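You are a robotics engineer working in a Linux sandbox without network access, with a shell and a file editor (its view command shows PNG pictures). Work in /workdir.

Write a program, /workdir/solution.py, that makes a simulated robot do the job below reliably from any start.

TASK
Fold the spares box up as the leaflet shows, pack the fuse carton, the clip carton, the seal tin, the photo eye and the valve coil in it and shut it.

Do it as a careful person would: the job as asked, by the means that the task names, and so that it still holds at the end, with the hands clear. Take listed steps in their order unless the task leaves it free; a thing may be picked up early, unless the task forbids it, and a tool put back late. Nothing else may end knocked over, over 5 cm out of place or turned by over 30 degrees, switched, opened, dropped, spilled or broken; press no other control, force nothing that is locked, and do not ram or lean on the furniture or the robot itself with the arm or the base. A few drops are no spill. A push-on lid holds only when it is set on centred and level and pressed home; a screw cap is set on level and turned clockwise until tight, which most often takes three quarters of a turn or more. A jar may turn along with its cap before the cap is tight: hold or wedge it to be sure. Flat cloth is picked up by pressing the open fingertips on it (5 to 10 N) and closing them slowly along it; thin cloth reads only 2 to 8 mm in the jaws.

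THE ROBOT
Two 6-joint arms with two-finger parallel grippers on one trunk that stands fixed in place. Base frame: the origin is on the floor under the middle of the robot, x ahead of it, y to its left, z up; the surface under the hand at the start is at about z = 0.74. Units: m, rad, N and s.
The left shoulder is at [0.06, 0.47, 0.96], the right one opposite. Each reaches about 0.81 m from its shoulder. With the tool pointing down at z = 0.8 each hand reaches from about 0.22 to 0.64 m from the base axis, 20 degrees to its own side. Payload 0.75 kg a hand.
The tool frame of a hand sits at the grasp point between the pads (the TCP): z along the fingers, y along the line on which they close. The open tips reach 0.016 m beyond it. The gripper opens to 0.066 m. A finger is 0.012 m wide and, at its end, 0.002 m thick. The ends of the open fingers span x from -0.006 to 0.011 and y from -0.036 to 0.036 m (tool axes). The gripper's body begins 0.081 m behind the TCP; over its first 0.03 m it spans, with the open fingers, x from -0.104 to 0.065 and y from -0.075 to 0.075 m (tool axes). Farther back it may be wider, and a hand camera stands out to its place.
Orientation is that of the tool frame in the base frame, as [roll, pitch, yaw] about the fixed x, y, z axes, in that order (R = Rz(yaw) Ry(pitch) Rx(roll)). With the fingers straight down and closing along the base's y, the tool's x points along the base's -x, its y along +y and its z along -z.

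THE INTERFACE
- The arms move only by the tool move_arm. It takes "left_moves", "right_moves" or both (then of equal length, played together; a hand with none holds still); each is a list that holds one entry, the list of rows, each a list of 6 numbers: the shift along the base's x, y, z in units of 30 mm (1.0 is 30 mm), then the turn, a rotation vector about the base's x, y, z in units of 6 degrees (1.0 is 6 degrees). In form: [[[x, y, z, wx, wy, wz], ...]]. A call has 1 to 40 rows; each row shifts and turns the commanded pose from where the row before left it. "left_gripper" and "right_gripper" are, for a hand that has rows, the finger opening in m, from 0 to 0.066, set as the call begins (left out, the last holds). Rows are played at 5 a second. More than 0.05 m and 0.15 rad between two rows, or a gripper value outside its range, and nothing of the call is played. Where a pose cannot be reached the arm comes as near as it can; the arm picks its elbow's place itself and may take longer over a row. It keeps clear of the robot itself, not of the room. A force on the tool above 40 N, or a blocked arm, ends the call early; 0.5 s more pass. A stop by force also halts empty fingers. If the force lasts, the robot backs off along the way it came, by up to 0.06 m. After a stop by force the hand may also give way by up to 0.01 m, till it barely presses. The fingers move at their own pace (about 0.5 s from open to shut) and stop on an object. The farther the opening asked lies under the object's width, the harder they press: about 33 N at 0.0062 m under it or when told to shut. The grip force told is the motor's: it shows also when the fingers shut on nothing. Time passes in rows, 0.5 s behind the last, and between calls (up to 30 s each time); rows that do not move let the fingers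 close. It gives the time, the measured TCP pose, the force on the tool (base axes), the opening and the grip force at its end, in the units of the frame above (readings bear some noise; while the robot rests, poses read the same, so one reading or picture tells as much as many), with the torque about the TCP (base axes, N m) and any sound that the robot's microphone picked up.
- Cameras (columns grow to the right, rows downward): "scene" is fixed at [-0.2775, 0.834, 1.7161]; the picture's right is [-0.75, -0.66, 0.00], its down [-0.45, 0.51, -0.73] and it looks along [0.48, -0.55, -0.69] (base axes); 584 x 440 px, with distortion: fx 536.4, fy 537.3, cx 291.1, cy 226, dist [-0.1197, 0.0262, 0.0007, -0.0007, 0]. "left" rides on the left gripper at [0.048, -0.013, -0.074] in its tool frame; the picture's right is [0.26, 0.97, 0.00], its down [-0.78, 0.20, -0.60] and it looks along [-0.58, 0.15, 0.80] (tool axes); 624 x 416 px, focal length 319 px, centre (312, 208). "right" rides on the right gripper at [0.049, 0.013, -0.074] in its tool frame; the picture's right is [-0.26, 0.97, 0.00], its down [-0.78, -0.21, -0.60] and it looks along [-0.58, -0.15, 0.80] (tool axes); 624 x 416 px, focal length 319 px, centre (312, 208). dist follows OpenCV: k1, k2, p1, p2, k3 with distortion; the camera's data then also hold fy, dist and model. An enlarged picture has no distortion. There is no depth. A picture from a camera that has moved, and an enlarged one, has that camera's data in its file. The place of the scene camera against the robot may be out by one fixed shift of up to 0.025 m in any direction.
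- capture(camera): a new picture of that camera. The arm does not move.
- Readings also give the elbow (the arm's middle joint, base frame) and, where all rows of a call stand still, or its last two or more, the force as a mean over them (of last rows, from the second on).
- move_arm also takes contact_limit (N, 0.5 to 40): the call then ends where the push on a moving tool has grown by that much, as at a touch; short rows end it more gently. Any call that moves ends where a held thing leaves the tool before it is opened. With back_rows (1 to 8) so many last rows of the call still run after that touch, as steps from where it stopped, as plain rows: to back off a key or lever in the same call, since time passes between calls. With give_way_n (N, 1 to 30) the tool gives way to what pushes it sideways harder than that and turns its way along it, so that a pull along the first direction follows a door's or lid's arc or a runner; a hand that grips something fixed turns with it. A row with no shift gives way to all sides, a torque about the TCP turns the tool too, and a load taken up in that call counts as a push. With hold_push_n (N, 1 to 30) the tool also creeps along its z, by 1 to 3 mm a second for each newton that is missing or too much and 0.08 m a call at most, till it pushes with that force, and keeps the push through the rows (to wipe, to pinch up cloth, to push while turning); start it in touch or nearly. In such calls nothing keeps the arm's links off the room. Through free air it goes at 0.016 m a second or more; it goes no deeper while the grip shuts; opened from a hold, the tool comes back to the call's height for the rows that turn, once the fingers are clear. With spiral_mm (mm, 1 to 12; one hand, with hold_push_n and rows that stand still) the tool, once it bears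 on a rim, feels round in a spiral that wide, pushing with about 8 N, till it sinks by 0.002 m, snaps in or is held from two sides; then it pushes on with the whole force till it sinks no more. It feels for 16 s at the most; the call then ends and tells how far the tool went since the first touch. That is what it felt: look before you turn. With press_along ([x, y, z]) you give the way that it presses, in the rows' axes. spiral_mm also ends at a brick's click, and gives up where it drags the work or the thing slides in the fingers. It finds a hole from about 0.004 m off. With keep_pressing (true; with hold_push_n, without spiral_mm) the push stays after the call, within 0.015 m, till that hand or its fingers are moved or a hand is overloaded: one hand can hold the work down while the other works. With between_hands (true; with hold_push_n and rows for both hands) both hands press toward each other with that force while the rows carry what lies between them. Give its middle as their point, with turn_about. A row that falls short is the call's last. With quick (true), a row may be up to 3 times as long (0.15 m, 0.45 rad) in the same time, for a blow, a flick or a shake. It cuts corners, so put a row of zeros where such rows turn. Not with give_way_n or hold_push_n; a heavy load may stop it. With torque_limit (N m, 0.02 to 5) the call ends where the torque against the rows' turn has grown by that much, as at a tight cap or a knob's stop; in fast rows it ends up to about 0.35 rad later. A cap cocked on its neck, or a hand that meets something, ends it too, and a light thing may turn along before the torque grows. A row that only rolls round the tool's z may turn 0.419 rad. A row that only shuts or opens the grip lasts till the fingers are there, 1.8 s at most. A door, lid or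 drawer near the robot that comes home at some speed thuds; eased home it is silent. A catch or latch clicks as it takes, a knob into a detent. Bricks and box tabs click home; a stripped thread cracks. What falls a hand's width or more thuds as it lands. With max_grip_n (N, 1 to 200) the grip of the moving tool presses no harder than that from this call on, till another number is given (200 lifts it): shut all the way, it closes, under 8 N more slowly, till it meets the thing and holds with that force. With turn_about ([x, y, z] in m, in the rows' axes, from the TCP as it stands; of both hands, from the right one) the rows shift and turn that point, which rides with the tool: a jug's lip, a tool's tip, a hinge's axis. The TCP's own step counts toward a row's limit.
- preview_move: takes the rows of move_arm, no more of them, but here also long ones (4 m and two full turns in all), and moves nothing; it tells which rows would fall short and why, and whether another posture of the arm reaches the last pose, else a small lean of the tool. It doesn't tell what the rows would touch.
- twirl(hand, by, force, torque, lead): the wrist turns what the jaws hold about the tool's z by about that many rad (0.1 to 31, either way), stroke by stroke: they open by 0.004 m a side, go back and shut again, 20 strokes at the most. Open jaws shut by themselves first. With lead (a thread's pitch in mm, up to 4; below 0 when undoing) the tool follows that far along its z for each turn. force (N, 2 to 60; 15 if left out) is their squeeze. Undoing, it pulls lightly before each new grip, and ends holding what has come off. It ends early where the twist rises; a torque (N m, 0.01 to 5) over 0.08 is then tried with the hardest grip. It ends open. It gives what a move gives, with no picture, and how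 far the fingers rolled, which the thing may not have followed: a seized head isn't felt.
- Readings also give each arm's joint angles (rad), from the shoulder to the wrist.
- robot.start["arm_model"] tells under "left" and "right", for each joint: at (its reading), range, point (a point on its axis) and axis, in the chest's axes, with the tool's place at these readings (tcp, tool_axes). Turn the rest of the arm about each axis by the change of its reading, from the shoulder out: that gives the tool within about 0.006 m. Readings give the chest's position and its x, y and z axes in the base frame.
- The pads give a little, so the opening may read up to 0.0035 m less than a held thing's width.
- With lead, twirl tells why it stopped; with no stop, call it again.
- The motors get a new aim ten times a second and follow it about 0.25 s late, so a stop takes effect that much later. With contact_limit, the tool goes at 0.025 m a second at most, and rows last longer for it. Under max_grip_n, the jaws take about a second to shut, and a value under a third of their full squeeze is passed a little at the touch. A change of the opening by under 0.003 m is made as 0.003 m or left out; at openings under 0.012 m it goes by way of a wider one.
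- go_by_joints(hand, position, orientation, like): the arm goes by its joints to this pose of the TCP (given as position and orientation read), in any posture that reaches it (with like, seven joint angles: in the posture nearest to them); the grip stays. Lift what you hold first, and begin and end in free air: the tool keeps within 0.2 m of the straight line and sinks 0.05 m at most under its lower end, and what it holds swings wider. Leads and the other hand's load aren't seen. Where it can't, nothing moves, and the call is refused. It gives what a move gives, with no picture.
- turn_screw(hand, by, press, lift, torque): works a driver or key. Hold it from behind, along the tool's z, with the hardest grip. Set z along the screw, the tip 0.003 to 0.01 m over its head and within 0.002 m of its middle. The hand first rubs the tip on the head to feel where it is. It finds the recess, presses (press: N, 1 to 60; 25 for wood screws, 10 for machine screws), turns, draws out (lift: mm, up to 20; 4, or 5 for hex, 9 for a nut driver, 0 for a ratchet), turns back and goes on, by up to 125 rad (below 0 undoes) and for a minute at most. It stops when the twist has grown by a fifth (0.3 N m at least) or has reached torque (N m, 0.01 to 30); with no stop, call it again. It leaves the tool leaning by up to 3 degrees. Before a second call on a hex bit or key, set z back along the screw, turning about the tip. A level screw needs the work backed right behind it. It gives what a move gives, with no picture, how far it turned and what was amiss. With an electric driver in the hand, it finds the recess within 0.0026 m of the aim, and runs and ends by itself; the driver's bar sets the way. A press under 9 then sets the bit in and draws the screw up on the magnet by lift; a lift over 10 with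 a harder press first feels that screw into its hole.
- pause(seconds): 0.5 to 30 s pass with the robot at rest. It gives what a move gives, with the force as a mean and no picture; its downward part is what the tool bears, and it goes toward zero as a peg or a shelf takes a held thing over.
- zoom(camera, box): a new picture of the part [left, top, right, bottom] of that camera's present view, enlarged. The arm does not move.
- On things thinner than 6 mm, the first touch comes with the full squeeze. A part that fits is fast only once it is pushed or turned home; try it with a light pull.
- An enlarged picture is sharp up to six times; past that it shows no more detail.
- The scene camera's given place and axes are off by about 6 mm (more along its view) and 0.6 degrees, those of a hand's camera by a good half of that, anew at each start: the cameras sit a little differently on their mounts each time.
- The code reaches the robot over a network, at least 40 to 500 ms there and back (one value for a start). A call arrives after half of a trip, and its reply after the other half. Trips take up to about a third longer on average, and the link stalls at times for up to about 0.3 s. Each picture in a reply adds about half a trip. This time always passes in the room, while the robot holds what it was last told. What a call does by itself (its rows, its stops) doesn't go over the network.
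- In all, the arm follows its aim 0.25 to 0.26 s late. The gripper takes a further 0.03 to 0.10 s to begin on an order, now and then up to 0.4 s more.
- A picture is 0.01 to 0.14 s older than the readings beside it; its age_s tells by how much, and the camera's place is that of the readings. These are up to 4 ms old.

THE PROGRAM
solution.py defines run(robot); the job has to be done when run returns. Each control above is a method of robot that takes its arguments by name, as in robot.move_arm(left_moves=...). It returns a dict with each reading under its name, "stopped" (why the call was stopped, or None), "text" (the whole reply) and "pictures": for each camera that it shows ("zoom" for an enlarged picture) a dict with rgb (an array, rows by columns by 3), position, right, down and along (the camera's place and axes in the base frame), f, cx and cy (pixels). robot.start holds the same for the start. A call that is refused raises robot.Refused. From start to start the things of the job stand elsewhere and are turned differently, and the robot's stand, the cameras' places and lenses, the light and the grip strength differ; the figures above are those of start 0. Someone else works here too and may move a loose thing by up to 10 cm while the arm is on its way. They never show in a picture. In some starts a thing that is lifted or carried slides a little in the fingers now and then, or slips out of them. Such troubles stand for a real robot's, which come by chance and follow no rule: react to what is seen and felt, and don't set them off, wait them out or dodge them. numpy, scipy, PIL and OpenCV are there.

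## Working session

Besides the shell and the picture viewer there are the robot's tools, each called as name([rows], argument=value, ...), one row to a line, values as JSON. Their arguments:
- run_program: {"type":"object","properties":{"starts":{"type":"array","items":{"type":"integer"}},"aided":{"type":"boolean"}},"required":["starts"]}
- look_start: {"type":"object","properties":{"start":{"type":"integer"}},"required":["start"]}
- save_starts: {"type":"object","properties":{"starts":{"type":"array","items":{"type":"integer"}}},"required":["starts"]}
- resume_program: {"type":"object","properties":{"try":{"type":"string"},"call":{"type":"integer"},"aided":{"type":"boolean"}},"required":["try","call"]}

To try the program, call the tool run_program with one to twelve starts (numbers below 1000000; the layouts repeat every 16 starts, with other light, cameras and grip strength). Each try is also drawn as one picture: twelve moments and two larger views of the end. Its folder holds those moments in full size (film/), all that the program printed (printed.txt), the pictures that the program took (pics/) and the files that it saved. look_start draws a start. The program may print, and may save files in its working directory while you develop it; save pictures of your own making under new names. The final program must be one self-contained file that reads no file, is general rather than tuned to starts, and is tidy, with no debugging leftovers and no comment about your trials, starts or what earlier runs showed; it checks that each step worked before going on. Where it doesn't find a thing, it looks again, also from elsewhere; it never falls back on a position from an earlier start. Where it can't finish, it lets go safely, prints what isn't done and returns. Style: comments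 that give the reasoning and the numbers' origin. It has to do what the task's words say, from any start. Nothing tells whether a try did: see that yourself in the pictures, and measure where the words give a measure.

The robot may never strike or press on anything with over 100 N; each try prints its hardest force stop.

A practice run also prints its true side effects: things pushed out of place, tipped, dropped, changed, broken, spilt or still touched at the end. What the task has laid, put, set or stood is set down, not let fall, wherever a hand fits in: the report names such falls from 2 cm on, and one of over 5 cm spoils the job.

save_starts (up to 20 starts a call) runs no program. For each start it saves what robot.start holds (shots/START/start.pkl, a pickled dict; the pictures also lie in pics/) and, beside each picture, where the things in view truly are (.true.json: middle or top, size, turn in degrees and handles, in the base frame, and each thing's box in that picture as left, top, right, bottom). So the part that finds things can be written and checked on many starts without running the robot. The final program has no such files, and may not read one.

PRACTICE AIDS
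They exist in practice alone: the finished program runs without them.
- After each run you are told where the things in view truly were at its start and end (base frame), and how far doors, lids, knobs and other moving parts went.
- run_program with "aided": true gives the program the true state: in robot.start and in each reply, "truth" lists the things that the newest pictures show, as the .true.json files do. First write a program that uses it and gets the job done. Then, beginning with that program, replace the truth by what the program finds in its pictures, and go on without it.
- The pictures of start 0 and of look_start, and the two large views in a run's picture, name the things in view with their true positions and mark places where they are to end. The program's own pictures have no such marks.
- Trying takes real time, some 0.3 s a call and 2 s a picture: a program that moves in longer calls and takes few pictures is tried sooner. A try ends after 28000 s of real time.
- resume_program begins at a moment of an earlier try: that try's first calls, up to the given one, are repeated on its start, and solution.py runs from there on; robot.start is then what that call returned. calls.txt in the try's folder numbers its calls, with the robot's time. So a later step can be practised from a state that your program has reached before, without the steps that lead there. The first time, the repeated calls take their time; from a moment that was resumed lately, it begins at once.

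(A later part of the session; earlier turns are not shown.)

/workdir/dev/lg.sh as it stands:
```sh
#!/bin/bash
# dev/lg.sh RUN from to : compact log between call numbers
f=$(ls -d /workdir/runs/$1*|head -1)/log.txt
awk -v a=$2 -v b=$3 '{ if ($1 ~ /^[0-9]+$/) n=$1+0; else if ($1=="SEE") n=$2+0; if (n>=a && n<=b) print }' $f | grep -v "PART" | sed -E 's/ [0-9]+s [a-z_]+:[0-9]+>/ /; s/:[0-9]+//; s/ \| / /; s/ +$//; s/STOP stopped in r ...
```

```bash
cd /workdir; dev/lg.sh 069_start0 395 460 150
```

```text
396 travel r [-4,-170,37,-4,-211,8] e10.5 w50/0 F[-3,-2,3]
397 push_front r [0,-163,42,1,-202,12] e1.2 w50/0 F[-3,-2,3]
398 push_front r [-1,-142,37,-1,-182,7] e1.4 w50/0 F[-4,-3,3]
399 push_front r [-1,-123,75,-1,-162,44] e2.6 w50/1 F[0,0,-7] fw=15 wt=6 iw=30 B=(385,-17,742,-6,0)
400 push_front r [-1,-102,95,0,-144,68] e2.7 w50/1 F[0,0,-6] fw=33 iw=31
401 push_front r [-2,-71,107,-1,-116,87] e3.2 w50/1 F[-3,-4,1] fw=52 wt=7 iw=33 B=(385,-17,741,-6,0)
402 push_front r [-5,-37,108,-4,-84,93] e6.1 w50/1 F[-4,-6,1] fw=73 wt=8 iw=34 B=(385,-16,741,-6,0)
403 push_front r [-5,-10,100,-4,-59,90] e7.4 w50/0 F[-4,-6,2] fw=89 nfe=90
404 push_front pause fw=90 wt=7 iw=33
405 push_front r [1,-103,102,2,-144,74] e2.8 w50/0 F[6,3,-4] fw=50 wt=1 iw=22
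406 relax r [0,-103,101,0,-144,74] e1.9 w50/0 F[-2,-1,-1]
407 travel r [9,-152,148,6,-192,119] e2.7 w50/0 F[6,3,-2]
408 travel r [-23,-199,227,41,-189,218] e4.1 w66/0 F[-5,-4,-2]
  SEE 410 ok [381.9 -18.8  -6.6] err [-0.7 -0.5  0.1] front wall 49(50) wall top 13(1) inner wall 12(22) near front ear 87(90) far front ear 85(90)
411 travel r [-1,-109,92,-1,-152,68] e4.3 w50/0 F[-5,-3,1]
412 push_front r [1,-106,93,1,-149,69] e1.8 w50/0 F[-4,-3,2]
413 push_front r [-2,-85,86,-2,-129,62] e1.5 w50/0 F[-4,-4,1]
414 push_front r [-2,-46,90,-1,-94,74] e3.1 w50/1 F[-4,-5,1] fw=76
415 push_front r [-2,-23,82,-2,-72,74] e2.9 w50/2 F[-4,-8,2] fw=90 wt=6 iw=28
416 push_front r [-2,-16,76,-1,-66,69] e4.1 w50/3 F[-4,-12,7] fw=91 wt=18 iw=42 nfe=94 ffe=95
417 push_front r [-2,-12,71,-1,-61,64] e4.7 w50/2 F[-5,-11,8] wt=34 nfe=95
418 push_front r [-2,-9,68,-1,-58,61] e4.4 w50/0 F[-3,-7,8] wt=44 nfe=96 ffe=96
419 push_front r [-2,-7,60,-2,-56,53] e6.5 w50/0 F[-1,-2,9] wt=64 nfe=95 ffe=95
420 push_front r [-1,-6,56,-1,-55,49] e3.2 w50/0 F[-1,-2,11] wt=72 iw=45
421 push_front r [-5,-5,44,-4,-54,37] e9.0 w49/0 F[-2,-3,7] fw=88 wt=89 iw=47 ns=89 nfe=89 ffe=89
422 push_front r [-5,-6,38,-4,-55,32] e9.4 w49/0 F[2,3,7] wt=88 iw=57 nfe=90 ffe=90
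423 push_front pause wt=92 iw=58
424 push_front r [2,-70,80,3,-117,66] e2.8 w50/0 F[6,5,-3] fw=51 wt=53 iw=32 nfe=89 ffe=89
425 relax r [2,-69,81,2,-116,66] e1.1 w50/0 F[1,0,-2]
426 travel r [13,-140,133,8,-186,118] e2.2 w50/0 F[5,4,-2]
427 travel r [-19,-194,226,45,-186,218] e5.3 w66/0 F[-4,-4,-1]
  SEE 429 ok [382.  -19.   -6.6] err [-0.4 -0.7  0.2] front wall 51(51) wall top 47(53) inner wall 41(32) far front ear 85(89)
430 travel r [-2,-116,73,-4,-153,32] e11.9 w56/0 F[-2,-2,2]
431 roll_front r [3,-103,78,3,-139,36] e4.0 w56/0 F[-3,-2,3]
432 roll_front r [0,-104,78,0,-139,35] e1.9 w56/0 F[1,1,1]
433 arc r [-2,-45,67,-3,-92,36] e3.6 w56/1 F[-4,-5,2] fw=75 wt=61 iw=34
434 roll_through r [-1,-38,52,-1,-84,39] e3.2 w48/0 F[-4,-6,2] fw=88 wt=66 iw=36 nfe=90
435 roll_through r [-2,-40,38,-2,-83,36] e2.0 w43/0 F[-5,-5,3] wt=78 iw=42 ffe=90
436 roll_through r [-1,-46,28,-1,-83,30] e1.0 w37/0 F[-5,-6,4] fw=90 wt=89 iw=47 ffe=92
437 roll_through r [-1,-53,23,-1,-84,26] e1.5 w31/0 F[-3,-4,4] fw=88 wt=95 iw=54 ns=90 ffe=90 B=(385,-15,741,-6,0)
438 roll_through r [0,-58,22,0,-82,26] e4.3 w24/5 F[-5,-6,8] fw=90 wt=98 iw=60
439 lock_tabs r [0,-64,24,0,-81,26] e1.0 w16/32 F[1,1,6] wt=76 iw=92 nfe=92 ffe=92 B=(386,-15,741,-6,0)
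440 lock_tabs r [1,-72,25,1,-80,25] e2.7 w8/29 F[2,4,4] wt=70 iw=110 nfe=90 ffe=90 B=(386,-14,741,-6,0)
441 lock_tabs r [1,-71,25,1,-80,25] e2.1 w9/17 F[-1,-1,0]
442 lock_tabs r [1,-71,24,1,-80,25] e2.9 w10/18 F[-8,-9,13] wt=75 iw=106
443 lock_tabs r [1,-71,23,2,-82,25] e4.8 w11/18 F[-9,-12,16] wt=80 iw=101 click, click
444 relax r [2,-72,23,2,-82,25] e0.5 w10/18 F[-4,-5,4]
445 roll_front r [1,-64,19,1,-93,25] e2.5 w30/0 F[-4,-5,0] wt=79 iw=100
446 travel r [13,-141,100,10,-170,105] e1.8 w30/0 F[6,5,-2] fs=90
447 travel r [-18,-167,226,46,-159,217] e3.1 w66/0 F[-6,-4,-1]
  SEE 449 ok [383.6 -16.5  -6.1] err [-0.2 -0.5  0.3] front wall 90(90) wall top 95(79) inner wall 93(100) near front ear 86(90) far front ear 85(90)
CKPT 9 call 449
```

```bash
cd /workdir && dev/lg.sh 066_start13 139 300 135 | grep -v " travel \|pause$" | cut -c1-135
```

```text
143 press l [-7,46,13] e3.8 w0/26 F[4,-8,-3]
144 press l [-10,49,7] e8.7 w0/26 F[8,-14,-4]
145 press l [-11,47,14] e2.7 w0/26 F[0,0,-4]
146 press l [-12,46,3] e2.4 w0/25 F[0,-4,17]
147 drag l [-109,172,5] e11.3 w0/26 F[2,-6,1] B=(364,-44,741,2,0)
148 set_up l [-109,173,4] e12.2 w0/26 F[1,-3,2]
  SEE 151 ok [356.2 -42.6   1.9] err [0.5 0.3 0. ]
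154 pinch r [89,-56,8,155,-56,5] e3.8 w66/0 F[7,6,-4]
155 pinch r [87,-58,10,153,-58,6] e4.2 w66/0 F[9,7,-4]
156 pinch r [90,-55,14,156,-55,11] e2.3 w66/0 F[2,1,-3]
157 pinch r [85,-56,3,151,-56,0] e4.0 w66/0 F[-5,-5,8]
158 pinch r [80,-57,4,146,-56,1] e2.5 w66/0 F[2,-2,5] B=(361,-43,741,1,0)
159 pinch r [80,-57,3,145,-57,1] e3.2 w66/0 F[7,4,20] B=(360,-43,742,1,0)
160 pinch r [79,-57,3,144,-56,0] e4.0 w64/8 F[4,-1,21]
161 pinch r [78,-58,3,142,-57,4] e5.8 w64/10 F[10,5,19] fs=4 B=(358,-43,741,0,0)
162 pinch r [78,-58,3,141,-58,8] e5.6 w63/9 F[9,5,19] fs=9
163 pinch r [78,-58,3,140,-57,11] e5.8 w63/12 F[9,5,19] fs=13
164 pinch r [78,-58,3,139,-57,15] e6.0 w63/14 F[8,3,18] fs=17
166 pinch r [78,-57,4,138,-57,20] e5.9 w62/12 F[10,6,17] fs=21 B=(357,-43,741,0,0)
167 pinch r [78,-58,4,136,-58,24] e6.2 w62/13 F[8,4,20] fs=26
168 pinch pause B=(357,-44,741,0,0)
169 pinch r [79,-57,4,120,-57,21] e12.8 w44/0 F[3,0,18] fs=9 B=(356,-44,742,0,0)
170 pinch r [82,-55,10,124,-55,27] e8.3 w46/0 F[1,2,-4] B=(356,-44,741,0,0)
171 pinch r [85,-57,22,151,-57,22] e5.4 w66/0 F[-7,-6,1]
  SEE 174 ok [348.3 -43.2  -0. ] err [-0.1 -0.   0.1] far side 9(9)
176 drag l [11,80,4] e21.1 w0/26 F[2,-6,-1] B=(357,-44,741,0,0)
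177 set_up l [4,75,5] e14.3 w0/26 F[2,-2,1] B=(353,-47,741,0,0)
  SEE 180 ok [343.5 -47.1  -0.1] err [ 0.6  0.  -0. ]
182 drag l [31,96,4] e20.1 w0/26 F[0,-3,0] B=(360,-42,741,0,0)
183 set_up l [27,92,5] e15.1 w0/25 F[3,-4,1] B=(356,-45,741,0,0)
  SEE 186 ok [345.5 -47.   -0.2] err [ 0.8 -1.1  0.2]
188 drag l [46,110,5] e22.4 w0/26 F[2,-4,-2] B=(356,-44,741,0,0)
189 set_up l [40,104,4] e15.9 w0/26 F[4,-3,1] B=(351,-48,741,0,0)
  SEE 192 ok [339.7 -50.4  -0.5] err [-0.  -0.4 -0.1]
195 sweep r [86,-53,10,151,-53,1] e2.4 w66/0 F[7,7,-1] B=(347,-51,741,0,0)
196 sweep r [84,-58,11,148,-59,1] e4.5 w66/0 F[3,2,-2]
197 sweep r [86,-55,12,151,-56,2] e0.9 w66/0 F[-1,0,-3] B=(347,-51,742,0,0)
198 sweep r [-14,-57,24,50,-57,14] e10.8 w66/0 F[2,2,1] fs=11 fbe=1 B=(332,-48,741,-5,0)
200 sweep r [47,-58,48,112,-58,38] e3.0 w66/0 F[-6,-6,1]
  SEE 203 NONE [339.7 -50.4  -0.5] err [15.5 -2.5  4.7] far side 92(11)
  SEE 203 NONE [360.  -32.    4.5] err [35.8 15.8  9.7] far side 92(11)
  SEE 208 NONE [339.7 -50.4  -0.5] err [15.5 -2.5  4.7] far side 92(11)
  SEE 208 NONE [336.  -48.   14.5] err [11.8 -0.2 19.7] far side 92(11)
  SEE 213 ok [325.3 -47.4  -5.3] err [ 1.1  0.4 -0.2] far side 13(11)
215 drag l [92,124,5] e14.3 w0/25 F[-5,3,6] B=(362,-42,741,-7,0)
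216 set_up l [92,124,4] e14.7 w0/26 F[1,4,10] B=(363,-42,742,-7,0)
  SEE 219 ok [355.5 -42.2  -6.9] err [ 0.9 -0.4 -0. ]
221 drag l [71,128,5] e16.8 w0/26 F[-5,3,5] B=(374,-35,742,-7,0)
222 set_up l [71,127,5] e15.4 w0/26 F[2,1,7] B=(373,-36,741,-7,0)
  SEE 225 ok [366.3 -36.4  -6.9] err [ 1.3 -0.3 -0.1]
228 sweep r [84,-55,10,149,-55,0] e2.5 w66/0 F[10,8,-2]
229 sweep r [84,-55,10,149,-56,1] e1.8 w65/0 F[9,7,-2]
230 sweep r [-2,-61,29,63,-62,20] e7.9 w66/2 F[4,0,3] fs=33 B=(327,2,742,-32,0)
231 sweep pause fs=30 B=(326,4,742,-32,0)
232 sweep r [50,-57,50,115,-57,41] e2.7 w66/0 F[-6,-6,1] nbe=1 fs=24
  SEE 235 NONE [366.3 -36.4  -6.9] err [ 48.6 -40.6  25.4] far side 92(24)
  SEE 235 NONE [352.  -16.  -21.9] err [ 34.3 -20.3  10.4] far side 92(24)
  SEE 240 NONE [366.3 -36.4  -6.9] err [ 48.6 -40.6  25.4] far side 92(24)
  SEE 240 ok [318.7   4.2 -32.5] err [ 1.  -0.1 -0.2] far side 25(24)
248 press r [1,-33,13] e3.6 w0/25 F[-3,-6,1]
249 press r [0,-30,14] e1.2 w0/25 F[2,3,-3]
250 press r [-1,-32,3] e2.3 w0/25 F[-7,-11,24] B=(326,4,741,-32,0)
252 press l [-3,200,15] e3.0 w0/26 F[-5,4,1]
253 press l [0,200,14] e1.1 w0/26 F[-4,3,2]
254 press l [-3,202,3] e3.7 w0/26 F[-4,5,25]
255 drag l [-55,160,4] e4.4 w0/26 F[9,-3,9] | r [67,-41,3] e6.9 w0/25 F[-9,1,18] B=(352,-27,741,-13,0)
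256 withdraw l [7,242,108] e6.8 w0/26 F[4,-3,-2] | r [3,-108,105] e2.4 w0/24 F[4,5,-2] B=(354,-29,742,-12,0)
  SEE 260 ok [346.9 -27.8 -12.2] err [-13.1   7.2 -12.2]
266 press r [0,-30,13] e1.9 w0/26 F[2,4,-2]
267 press r [-2,-36,3] e6.4 w0/26 F[0,-1,25] B=(354,-29,741,-12,0)
269 press l [-3,203,15] e3.8 w0/26 F[-4,3,2]
270 press l [-1,201,15] e0.9 w0/26 F[-5,4,2]
271 press l [-5,204,3] e5.8 w0/26 F[0,-1,24]
272 drag l [-30,197,3] e6.4 w0/26 F[10,-1,10] | r [8,-36,3] e13.0 w0/26 F[-14,-6,22] B=(359,-29,741,-9,0)
273 withdraw l [6,242,106] e5.2 w0/26 F[5,-5,-2] | r [-1,-109,104] e2.2 w0/26 F[4,5,-3] B=(362,-31,741,-8,0)
  SEE 277 ok [354.3 -29.9  -8.2] err [-5.7  5.1 -8.2]
280 press l [-12,47,12] e3.7 w0/26 F[-2,5,2]
281 press l [-10,45,14] e1.0 w0/26 F[1,1,-3]
282 press l [-13,45,4] e2.9 w0/26 F[-5,7,22]
283 drag l [2,41,4] e4.8 w0/26 F[-9,7,20] B=(376,-38,741,-8,0)
284 set_up l [2,41,3] e5.2 w0/26 F[-4,5,20]
  SEE 287 ok [368.5 -37.7  -8.2] err [-0.2 -0.3  0.1] near front ear 0(10)
290 sweep r [80,-56,20,146,-56,11] e1.2 w66/0 F[-2,-3,-1]
291 sweep r [4,-54,35,69,-54,27] e11.4 w66/0 F[6,0,13] fs=140 ffe=-9 fbe=-9
292 sweep pause fs=144 ffe=-22 fbe=-22
293 sweep r [51,-57,47,116,-57,39] e3.2 w66/0 F[-7,-6,1] fs=85 ffe=-8 fbe=-8
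  SEE 296 ok [369.6 -35.5  -8.4] err [ 0.8  2.2 -0. ] near front ear 0(10) far side 85(85) far back ear 0(-8)
CKPT 3 call 297
===== 3 fold up the near side
300 press l [11,65,13] e3.3 w0/26 F[-4,4,3]
```

```bash
cd /workdir && dev/lg.sh 066_start13 300 371 135 | grep -v " travel \|pause$" | cut -c1-125; echo; dev/lg.sh 066_start0 130 225 135 | grep -v " travel \|pause$" | cut -c1-125
```

```text
300 press l [11,65,13] e3.3 w0/26 F[-4,4,3]
301 press l [9,62,14] e0.9 w0/26 F[-1,-1,3]
302 press l [10,63,4] e1.4 w0/26 F[-6,7,24] B=(377,-38,741,-8,0)
303 drag l [70,66,3] e7.3 w0/26 F[-11,2,21] fs=84 B=(434,-45,741,-9,0)
304 set_up l [70,65,4] e7.5 w0/25 F[-5,2,21]
  SEE 307 ok [426.7 -42.2  -9.6] err [0.8 2.2 0. ] far back ear 0(-8)
313 press r [0,-35,11] e6.0 w0/25 F[0,0,-3]
314 press r [-2,-29,16] e2.0 w0/25 F[-1,0,-3]
315 press r [-2,-32,3] e2.9 w0/26 F[-6,-7,17] B=(434,-44,741,-9,0)
317 press l [-3,202,12] e4.0 w0/25 F[-6,4,1]
318 press l [-2,200,14] e1.8 w0/26 F[-6,5,1]
319 press l [-4,201,3] e3.9 w0/26 F[0,0,26]
320 drag l [-37,209,4] e4.9 w0/25 F[10,-3,10] | r [-2,-22,3] e4.0 w0/26 F[-7,-8,11] B=(431,-34,741,-4,0)
321 withdraw l [7,242,109] e7.5 w0/26 F[5,-4,-2] | r [3,-110,101] e3.5 w0/25 F[6,5,-2] B=(431,-34,742,-4,0)
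  SEE 325 ok [423.3 -32.2  -3.8] err [-1.7  2.8 -3.8] far front ear 0(-8) far back ear 0(-8)
329 press l [9,67,13] e5.0 w0/26 F[-4,4,2]
330 press l [11,63,14] e1.8 w0/27 F[-4,4,3]
331 press l [12,63,4] e2.0 w0/26 F[-5,7,23] B=(431,-35,741,-4,0)
332 drag l [16,60,3] e1.3 w0/26 F[-10,6,20] B=(436,-38,741,-4,0)
333 set_up l [17,60,4] e0.4 w0/26 F[-8,8,24]
  SEE 336 ok [429.5 -35.5  -4. ] err [ 1.   2.4 -0. ] far back ear 0(-8)
339 pinch r [-155,-54,10,-89,-54,13] e1.9 w66/0 F[-4,-6,0]
340 pinch r [-155,-54,10,-89,-54,13] e2.3 w66/0 F[-3,-4,1]
341 pinch r [-155,-55,7,-89,-55,10] e1.5 w66/0 F[0,1,2]
342 pinch r [-154,-53,1,-88,-55,3] e1.5 w66/0 F[-3,-3,14]
343 pinch r [-153,-54,1,-88,-55,3] e5.3 w64/0 F[-13,-10,14] B=(437,-39,741,-4,0)
344 pinch r [-154,-53,1,-89,-54,3] e6.1 w65/0 F[-11,-5,26]
345 pinch r [-149,-54,0,-89,-55,2] e3.5 w60/10 F[-9,-3,25]
346 pinch r [-149,-54,4,-89,-55,3] e3.7 w60/9 F[-8,-3,27] ns=4
347 pinch r [-148,-54,9,-88,-55,3] e3.1 w60/10 F[-10,-4,30] ns=9
348 pinch r [-148,-54,13,-89,-55,3] e3.7 w59/12 F[-10,-3,27] ns=13
349 pinch r [-146,-54,17,-88,-55,3] e2.9 w59/12 F[-11,-4,28] ns=18
351 pinch r [-144,-54,21,-88,-55,3] e2.4 w59/12 F[-9,-2,25] ns=22
352 pinch r [-143,-54,25,-89,-54,4] e3.0 w58/13 F[-9,-4,26] ns=27
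354 pinch r [-141,-54,27,-92,-54,4] e4.5 w55/11 F[-7,0,25] ns=30
355 pinch r [-140,-54,29,-97,-54,4] e8.0 w50/10 F[-12,-6,26] ns=32
356 pinch pause B=(438,-39,741,-4,0)
357 pinch r [-129,-58,29,-89,-59,6] e5.7 w46/0 F[1,1,-4] ns=14
358 pinch r [-151,-53,14,-85,-54,14] e3.7 w66/0 F[4,7,-4]
  SEE 361 ok [430.8 -38.2  -4. ] err [ 0.3  0.2 -0.2] near side 13(14) far back ear 0(-8)
364 sweep r [-150,-56,3,-84,-56,12] e1.0 w66/0 F[-4,-5,2]
365 sweep r [-63,-54,26,2,-53,35] e6.8 w66/0 F[-11,-11,20] ns=144 nfe=-18 nbe=-18 B=(439,-39,741,-4,0)
366 sweep pause ns=151 nfe=-45 nbe=-45
367 sweep r [-113,-53,37,-48,-53,46] e3.3 w66/0 F[5,6,-3] ns=89 nfe=-21 nbe=-21
  SEE 370 ok [432.2 -38.4  -3.8] err [ 0.7 -0.2 -0.1] near side 89(88) near back ear 0(-21) far back ear 0(-8)
CKPT 4 call 371
===== 4 turn in the near back ear

134 press r [2,-35,10] e7.3 w0/26 F[-4,-7,1]
135 press r [1,-32,14] e2.5 w0/25 F[-3,-7,1]
136 press r [-1,-29,2] e2.1 w0/25 F[-2,-4,24]
138 press l [-1,201,14] e1.4 w0/26 F[-1,0,-4]
139 press l [-7,199,2] e6.9 w0/26 F[-6,3,26]
140 drag l [-55,80,2] e8.1 w0/26 F[6,2,12] | r [56,-128,2] e3.4 w0/26 F[1,8,11] B=(358,-20,741,-7,0)
141 withdraw l [4,247,106] e3.0 w0/26 F[3,-4,-3] | r [11,-103,108] e11.9 w0/26 F[5,5,-2] B=(358,-21,742,-7,0)
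  SEE 145 ok [354.6 -23.3  -7. ] err [-5.4 11.7 -7. ]
148 press l [-9,47,14] e2.4 w0/25 F[-2,4,3]
149 press l [-12,45,3] e2.1 w0/26 F[-4,6,25] B=(358,-22,741,-7,0)
150 drag l [3,33,4] e3.4 w0/26 F[-7,8,20] B=(371,-36,741,-7,0)
151 set_up l [3,33,4] e3.1 w0/26 F[-3,1,19]
  SEE 154 ok [368.5 -38.1  -6.9] err [-0.4 -0.2  0.3]
157 pinch r [90,-59,7,156,-60,4] e6.6 w66/0 F[10,8,-4]
158 pinch r [86,-55,12,152,-55,9] e2.5 w66/0 F[-1,-1,-3]
159 pinch r [91,-55,12,157,-55,9] e1.9 w66/0 F[-1,0,1]
160 pinch r [88,-54,3,153,-54,0] e2.0 w66/0 F[1,1,1]
161 pinch r [82,-57,3,148,-57,0] e2.7 w66/1 F[14,7,-1] B=(370,-36,741,-7,0)
162 pinch r [81,-58,2,147,-58,-1] e3.8 w66/1 F[15,7,12]
163 pinch r [81,-59,1,146,-60,-2] e5.5 w65/8 F[10,3,12] B=(369,-36,741,-8,0)
164 pinch r [80,-59,2,145,-59,3] e4.9 w65/10 F[12,6,17] fs=4
165 pinch r [80,-59,1,144,-59,6] e5.6 w65/10 F[13,6,16] fs=9
166 pinch r [81,-60,2,144,-60,11] e5.4 w64/12 F[14,8,15] fs=14 B=(369,-37,741,-8,0)
167 pinch r [80,-59,2,143,-59,14] e5.3 w64/13 F[11,5,16] fs=18
169 pinch r [80,-59,2,142,-59,19] e4.9 w64/12 F[12,7,16] fs=22
170 pinch r [83,-61,2,130,-60,18] e9.1 w50/0 F[8,2,18] fs=7 B=(368,-37,741,-9,0)
171 pinch r [83,-59,7,127,-58,21] e8.8 w46/0 F[-1,-1,-3]
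172 pinch r [83,-56,20,149,-56,20] e3.0 w66/0 F[-8,-6,0]
  SEE 175 ok [364.9 -39.6  -8.8] err [-0.7 -0.8  0.3] far side 6(7)
178 sweep r [85,-54,9,150,-54,0] e2.9 w66/1 F[10,8,-3]
179 sweep r [86,-54,14,151,-55,4] e1.8 w66/0 F[-2,-1,-2]
180 sweep r [-1,-55,36,64,-54,27] e7.6 w66/0 F[6,2,14] fs=140 ffe=-8 fbe=-8 B=(366,-38,741,-10,0)
181 sweep pause fs=142 ffe=-17 fbe=-17
182 sweep r [50,-59,50,115,-59,40] e4.5 w66/0 F[-6,-6,1] fs=84 ffe=-4 fbe=-4
  SEE 185 ok [363.  -39.8 -10.2] err [-0.6  0.3  0.4] far side 83(84) far back ear 0(-4)
191 press r [-1,-33,14] e2.9 w0/25 F[-3,-5,1]
192 press r [0,-33,3] e2.9 w0/27 F[-3,-4,12] B=(366,-35,741,-10,0)
194 press l [0,203,13] e3.4 w0/26 F[-4,4,1]
195 press l [1,200,15] e0.8 w0/26 F[0,-1,-4]
196 press l [-5,203,3] e6.0 w0/26 F[-4,4,24]
197 drag l [-42,208,2] e7.1 w0/26 F[9,-3,9] | r [-2,-27,2] e4.5 w0/26 F[-3,-5,9] fs=83 B=(360,-28,741,-4,0)
198 withdraw l [6,245,110] e6.2 w0/26 F[5,-4,-2] | r [2,-106,108] e5.3 w0/26 F[4,4,-3] B=(359,-28,742,-4,0)
  SEE 202 ok [355.8 -31.5  -4.3] err [-4.2  3.5 -4.3] far front ear 0(-4) far back ear 0(-4)
205 press l [-11,47,11] e4.5 w0/26 F[-2,5,2]
206 press l [-10,47,12] e3.2 w0/26 F[0,0,-4]
207 press l [-10,42,16] e3.0 w0/26 F[0,-1,-4]
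208 press l [-11,47,3] e2.6 w0/26 F[-6,9,22] B=(360,-29,741,-4,0)
209 drag l [-3,43,3] e3.1 w0/26 F[-7,7,18] B=(368,-33,741,-4,0)
210 set_up l [-3,43,4] e2.7 w0/26 F[-1,1,16] B=(368,-34,741,-4,0)
  SEE 213 ok [365.2 -35.9  -4.4] err [-0.4 -0.3  0.1] far back ear 0(-4)
216 sweep r [40,-57,46,105,-57,36] e6.9 w66/0 F[8,8,-3]
217 sweep r [41,-57,50,106,-57,41] e2.8 w66/0 F[9,8,-2]
218 sweep r [42,-54,52,108,-55,43] e1.2 w66/0 F[2,2,-3]
219 sweep r [-5,-54,36,61,-54,28] e11.2 w66/0 F[5,2,14] fs=143 ffe=-17 fbe=-17
220 sweep pause fs=146 ffe=-28 fbe=-27
221 sweep r [45,-56,53,110,-56,44] e3.7 w66/0 F[-6,-6,1] fs=87 ffe=-12 fbe=-11
  SEE 224 ok [365.1 -35.5  -4.4] err [-0.5  0.3  0.2] far side 87(87) far back ear 0(-11)
CKPT 3 call 225
===== 3 fold up the near side
```

```bash
cd /workdir && cat src/h_pack.py src/i_lid.py
```

```text
# ----------------------------------------------------------------------------------- packing

GRIP_FORCE = 12.0  # holds several times a part's weight and spares the light cartons
GRIP_HEIGHT = 8.0  # fingertips just under a part's middle

Move = namedtuple('Move', 'arm grip goal')  # grip: the tool's pose in the part's frame


def part_points(lie):
    rim = corners(lie.size)[1::2]
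    return apply(lie.pose, np.linspace(rim[:, None], rim[None], 7).reshape(-1, 3))


def note_parts(bench, view):
    """Note where the view shows parts, and return those."""
    seen = {part: lie for part in PARTS if (lie := measure_part(view, part))}
    bench.lies.update(seen)
    return seen


def look_about(bench, target, distance):
    arm = bench.left if target[1] > 0 else bench.right
    bench.withdraw(bench.other(arm))
    return bench.views(arm, target, unit(X + 0.6 * unit((target - arm.shoulder) * (1, 1, 0))), distance)


def find_part(bench, part):
    """Look where it was last seen, then all over the table, then all over from other sides."""
    spots = [vec(x, way * y, 0) for x, y in ((360, 350), (520, 300), (270, 300), (320, 490), (560, 480), (620, 150), (380, 100))
             for way in (-1, 1)]
    last = bench.lies.pop(part, None)
    if last:
        spots = [last.pose[:3, 3], *sorted(spots, key=lambda spot: length(spot - last.pose[:3, 3]))]
    for sides in (1, 3):
        for spot in spots:
            for view in islice(look_about(bench, spot, 330), sides):
                if part in note_parts(bench, view):
                    return
    raise Trouble(f'the {part.name} is not to be found')


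def obstacles_to(bench, part):
    card = bench.box.cloud()
    return np.vstack([card[card[:, 2] > 5]] + [part_points(lie) for p, lie in bench.lies.items() if p != part])


def grips(lie):
    """Grips across the part's breadth: upright ones first, and those that stay off the far things."""
    ranked = []
    for lean, roll, yaw in product(range(-36, 37, 12), (0, 8, -8, 15, -15), range(0, 360, 30 if is_round(lie.size) else 180)):
        R = rotation(np.radians(yaw) * UP) @ rotation(np.radians(roll) * X) @ rotation(np.radians(lean) * Y)
        R = R @ tool_axes(-UP, X)
        grip = pose(R, (GRIP_HEIGHT + abs(roll) / 6) * UP - R @ TIP)
        beyond = max(0, apply(lie.pose @ grip, BODY_POINTS)[:, 0].max() - 600)  # the leaflet stands there
        ranked.append((abs(lean) + 3 * abs(roll) + beyond / 3, grip))
    return [grip for _, grip in sorted(ranked, key=lambda entry: entry[0])]


def plan_move(bench, part, goals):
    """An arm and a grip that serve where the part lies and at one of the goals; or None."""
    lie, obstacles = bench.lies[part], obstacles_to(bench, part)

    def works(arm, T):
        return (min(arm.ease(T), arm.ease(lifted(T, 75))) > 0 and apply(T, BODY_POINTS)[:, 0].min() > ROBOT_FRONT
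                and clearance(T, lie.size[1] + 7, obstacles) > 0)

    for grip, arm in product(grips(lie), sorted(bench.arms, key=lambda arm: -arm.side * lie.pose[1, 3])):
        if works(arm, lie.pose @ grip):
            goal = next((goal for goal in goals if works(arm, goal @ grip)), None)
            if goal is not None:
                return Move(arm, grip, goal)
    return None


def holds(arm, lie):
    return abs(arm.width - (lie.size[1] - 1.5)) < 4  # the pads give, so it reads up to 3.5 mm less


def pick_up(bench, part, move):
    """Grip the part, unless a last look from just above shows that it has been moved."""
    arm, lie = move.arm, bench.lies[part]
    T, obstacles = lie.pose @ move.grip, obstacles_to(bench, part)
    openings = [w for w in (OPEN, lie.size[1] + 16) if clearance(T, w, obstacles) > 4]
    width = min(OPEN, max(openings, default=lie.size[1] + 8))
    bench.make_room(bench.other(arm), [backed(T, 65), lifted(move.goal @ move.grip, 70)])
    bench.travel(arm, backed(T, 65), OPEN)
    seen = measure_part(bench.view(arm), part)
    if not seen or seen.size != lie.size:
        find_part(bench, part)
        return False
    # A round part has no yaw, and the others look the same after half a turn.
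    turn = 0 if is_round(lie.size) else wrapped(2 * difference(lie.pose, seen.pose)[5]) / 2
    bench.lies[part] = Lie(pose(rotation(turn * UP) @ lie.pose[:3, :3], seen.pose[:3, 3]), lie.size)
    if length(difference(lie.pose, seen.pose)[:3]) > 12 or abs(turn) > 0.25:
        return False
    T = bench.lies[part].pose @ move.grip
    bench.go(arm, backed(T, 25), width=width, within=1.5)
    bench.go(arm, T, 6, within=1.5)
    bench.squeeze(arm, 0, GRIP_FORCE)
    if not holds(arm, lie):
        raise Trouble(f'the {part.name} was not between the fingers')
    return True


def move_part(bench, part, move, height):
    """Pick the part up, carry it at that height, set it down at the goal and see how it lies."""
    if not pick_up(bench, part, move):
        return
    arm, lie, T = move.arm, bench.lies[part], move.goal @ move.grip
    above, = arm.follow([lifted(T, height)])
    bench.lies[part] = lie
    bench.go(arm, lifted(arm.aimed(), height), 10)
    if holds(arm, lie):
        bench.play({arm: arm.glide(arm.aim, above) + [above]}, take_up=False)
        bench.settle(arm, 1.5)
    if holds(arm, lie):
        bench.lies[part] = Lie(move.goal, lie.size)
        bench.go(arm, lifted(T, 10), 8, within=1.5)
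        bench.go(arm, T, 4, within=1)
        bench.squeeze(arm, lie.size[1] + 7, 200)
        bench.go(arm, backed(T, 75), 10)
        bench.squeeze(arm, OPEN, 200)
        if part in note_parts(bench, bench.view(arm)):
            return
    find_part(bench, part)


def work_area(bench):
    """Points over which the blank will pass as it is turned square and moved about."""
    start, goal = bench.box.place, bench.squared_place(MIDDLE_X, -35)
    places = [*np.linspace(start, goal, 6), *(bench.squared_place(x, y) for x in (360, 425) for y in (-85, 40))]
    return np.vstack([bench.box.changed(place=place).cloud()[::3] for place in places]) * (1, 1, 0)


def is_aside(area, point):
    return length(area - point).min() > 52  # half a part's diagonal, and room for the blank to stray


def shows_table(view, point):
    points = point + np.vstack([np.c_[radius * AROUND, np.zeros(len(AROUND))] for radius in (15, 30, 45)])
    return view.sample(view.project(apply(inverse(view.camera), points)))[3].mean() > 0.95


def put_aside(bench, part, area):
    """Move the part to a bare spot beside the work area, where its arm reaches it well."""
    way = np.sign(bench.lies[part].pose[1, 3])
    spots = [vec(x, way * y, 0) for y in (370, 430, 465) for x in (400, 315, 485, 360, 440, 280)]
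    for view in look_about(bench, vec(400, way * 430, 0), 360):
        note_parts(bench, view)
        others = [lie.pose[:3, 3] for p, lie in bench.lies.items() if p != part]
        bare = [spot for spot in spots if is_aside(area, spot) and shows_table(view, spot)
                and all(length(spot - other) > 80 for other in others)]
        move = plan_move(bench, part, [on_table(*spot[:2], yaw) for spot in bare for yaw in np.arange(12) * np.pi / 6])
        if move:
            return move_part(bench, part, move, 40)
    raise Trouble(f'the {part.name} cannot be moved')


def clear_work_area(bench):
    area = work_area(bench)
    for part in PARTS:
        if part not in bench.lies:
            find_part(bench, part)
    for part in sorted(PARTS, key=lambda part: -abs(bench.lies[part].pose[1, 3])):
        bench.until(lambda: part in bench.lies and is_aside(area, bench.lies[part].pose[:3, 3]),
                    lambda _: put_aside(bench, part, area), 5, lambda: find_part(bench, part))


def slot_poses(box, part):
    """Lengthwise along y, either way round. The doubled front wall shifts the rows back by 3.5 mm."""
    x, row = part.slot
    middle = box.point((x, 3.5 + 36 * row * box.hand, CARD))
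    return [pose(rotation((box.place[2] + turn) * UP), middle) for turn in (np.pi / 2, -np.pi / 2)]


def is_packed(bench, part):
    """In its slot, and so clear of where the wings and the flap come down."""
    if part not in bench.lies:
        return False
    lie = bench.lies[part]
    points = apply(inverse(bench.box.frame()), part_points(lie))
    off = difference(lie.pose, slot_poses(bench.box, part)[0])
    return length(off[:2]) < 12 and (abs(points - (0, 3.5, 0)) < (82, 76, 45)).all()


def place_box(bench):
    """Square in the middle, where it stays for packing and shutting."""
    bench.set_up('packing', FRONT, -40, MIDDLE_X, 0, [(0, 0), (0, 30)], lambda box: [], turned=4)
    bench.withdraw(*bench.arms)


def pack(bench, part):
    def step(_):
        move = plan_move(bench, part, slot_poses(bench.box, part))
        if move:
            move_part(bench, part, move, 70)  # over the walls, which are 56 mm high
            bench.see(BACK if move.arm is bench.arm_at(BACK) else FRONT, 0)
        else:
            put_aside(bench, part, work_area(bench))

    def look_again():
        bench.see(FRONT, -40)
        find_part(bench, part)

    find_part(bench, part)
    bench.until(lambda: is_packed(bench, part), step, 6, look_again)
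# ---------------------------------------------------------------------------------- shutting
# The lid's crease stays sprung, and so does the flap's. Once the flap is behind the front
# wall the two springs hold each other. Until then one hand has to pin the box against the
# lid's spring, and then the two hands take the box between them.


def wing_grip_pose(box, back, lid, off=0):
    """On both faces of the near wing, which is the only handle on the flat lid."""
    outward = ray(np.interp(back + lid, (0, 60), (70, 115)))
    return grip_pose(box, on_lid(back, lid, 85, 22) + off * outward - (WING_X - 2) * X, -outward, Y)


def lid_pose(box, back, lid, r, tilt, width=0, off=0):
    """A fingertip behind the lid, r from its hinge; the hand is tilted back."""
    tip = on_lid(back, lid, 154.6, -2.5) - (154.6 - r) * ray(max(back + lid, 117 - tilt))
    return finger_pose(box, tip + off * Y, -ray(90 - tilt), ray(-tilt), width, -X)


def back_corner_pose(box, lid, play):
    """One fingertip on the lid and the other behind the back wall. Also gives the opening."""
    tip = on_lid(90, lid, 50, -2.5)
    y = END_Y + CARD / 2 + play - tip[1]
    z = min(tip[2] - 38, np.sqrt(65 ** 2 - y ** 2), 1.15 * y)
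    return lid_pose(box, 90, lid, 50, np.degrees(np.arctan2(z, y)), np.hypot(y, z)), np.hypot(y, z)


def front_corner_pose(box, lid, slope, width):
    """One fingertip on the lid and the other, sloping down from it, before the flap."""
    closing = 90 + lid + slope
    return finger_pose(box, on_lid(90, lid, 125, -2.5), ray(closing + 90), ray(closing), width, -X)


def wall_top_pose(box):
    """Shut fingertips on the front wall, with the hand lying back out of the lid's way."""
    return grip_pose(box, vec(0, -77, 56) + 5 * ray(45), vec(0, 1, -1), vec(0, 1, 1))


def lift_lid(bench, arm):
    """Crease the back wall far enough for a finger to get under the lid."""
    box = bench.box
    back, lid = box.angles['back wall'], box.angles['lid']
    bench.travel(arm, wing_grip_pose(box, back, lid, 38), 35)
    bench.go(arm, wing_grip_pose(box, back, lid), within=2)
    bench.squeeze(arm, 0, 15)
    arm.touch = TIP
    states = [(angle, min(angle / 3, 8)) for angle in np.linspace(back, 58, 16)]
    bench.play({arm: arm.follow([wing_grip_pose(box, *state) for state in states])},
               push={arm: [box.along(3 * ray(angle + 40)) for angle, _ in states]})
    bench.pause(HOLD)
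    bench.play({arm: arm.follow([wing_grip_pose(box, *state) for state in np.linspace((58, 8), (22, 6), 8)])})
    bench.play({arm: [arm.aim] + arm.line(wing_grip_pose(box, 22, 6, 48))}, {arm: 30}, max_grip_n=200)


def lower_lid(bench, arm):
    """Push the back wall up, and the lid over until its flap hangs before the front wall."""
    box = bench.box
    back, lid = box.angles['back wall'], box.angles['lid']
    bench.travel(arm, lid_pose(box, back, lid, 122, 38, off=22), 0)
    backs = np.linspace(back, 90, 16)
    lids = np.maximum(lid, np.interp(backs, (back, back + 15, 90), (lid, 12, 26)))
    bench.play({arm: arm.follow([lid_pose(box, b, l, 123, 38) for b, l in zip(backs, lids)])})
    bench.pause(4)
    bench.play({arm: arm.follow([lid_pose(box, 90, *state) for state in np.linspace((26, 123, 38), (45, 60, 42), 10)])})
    for angle, play in ((48, 8), (57, 4), (66, 2)):
        T, width = back_corner_pose(box, angle, play)
        bench.go(arm, T, 6, width)
    bench.settle(arm, 1)


def tuck_flap(bench, front, back):
    """The front hand bends the flap in past square and brings it down behind the front wall."""
    box = bench.box
    bench.pins.clear()
    bench.play({front: [front.aim] * 2 + front.line(backed(lifted(front.aimed(), 3), 70), 10)})
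    bench.go(front, backed(front_corner_pose(box, 66, 40, 64), 50), width=64)
    bench.go(front, front_corner_pose(box, 66, 40, 64), 8)
    for lid, slope, width in ((68, 46, 48), (68, 52, 35), (73, 52, 35), (79, 52, 35), (81, 20, 60), (86, 20, 60), (91, 20, 60)):
        T, opening = back_corner_pose(box, lid - 2, 1)
        bench.play({front: front.line(front_corner_pose(box, lid, slope, width), 5), back: back.line(T, 5)},
                   {front: width, back: opening})
    bench.pause(HOLD)
    for arm in (back, front):
        bench.play({arm: [arm.aim] + arm.line(backed(arm.aimed(), 60), 8)}, {arm: OPEN})


def see_lid(bench):
    """From low behind, where a lid that stands ajar shows against the table."""
    bench.see(BACK, 0, {'back wall': 90, 'lid': 90}, slants=(50, 42, 35))


def is_shut(box):
    back, lid = box.angles['back wall'], box.angles['lid']
    return back > 83 and back + lid > 175


def shut_lid(bench):
    front, back = bench.arm_at(FRONT), bench.arm_at(BACK)

    def step(_):
        if front not in bench.pins:
            bench.withdraw(back)
            bench.press(front, wall_top_pose(bench.box), 16)
            bench.pins[front] = 'lid'
        angles = bench.box.angles
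        if on_lid(angles['back wall'], angles['lid'], FLAP_Y - LID_Y)[2] < 42:
            lift_lid(bench, back)
            bench.see(BACK, 170, {'back wall': 18, 'lid': 8})
            return
        lower_lid(bench, back)
        tuck_flap(bench, front, back)
        bench.box = bench.box.changed({'back wall': 90, 'lid': 90, 'flap': 90})
        bench.withdraw(front, back)
        see_lid(bench)

    bench.until(lambda: is_shut(bench.box), step, 6)


def press_home(bench):
    """On the seam between lid and wall top, which brings both down level."""
    arm = bench.arm_at(FRONT)
    bench.press(arm, pressing_pose(arm, bench.box.point((0, -75, 56)), 10), 22)
    bench.pause(3)
    bench.withdraw(arm)
    see_lid(bench)
    shut_lid(bench)
```

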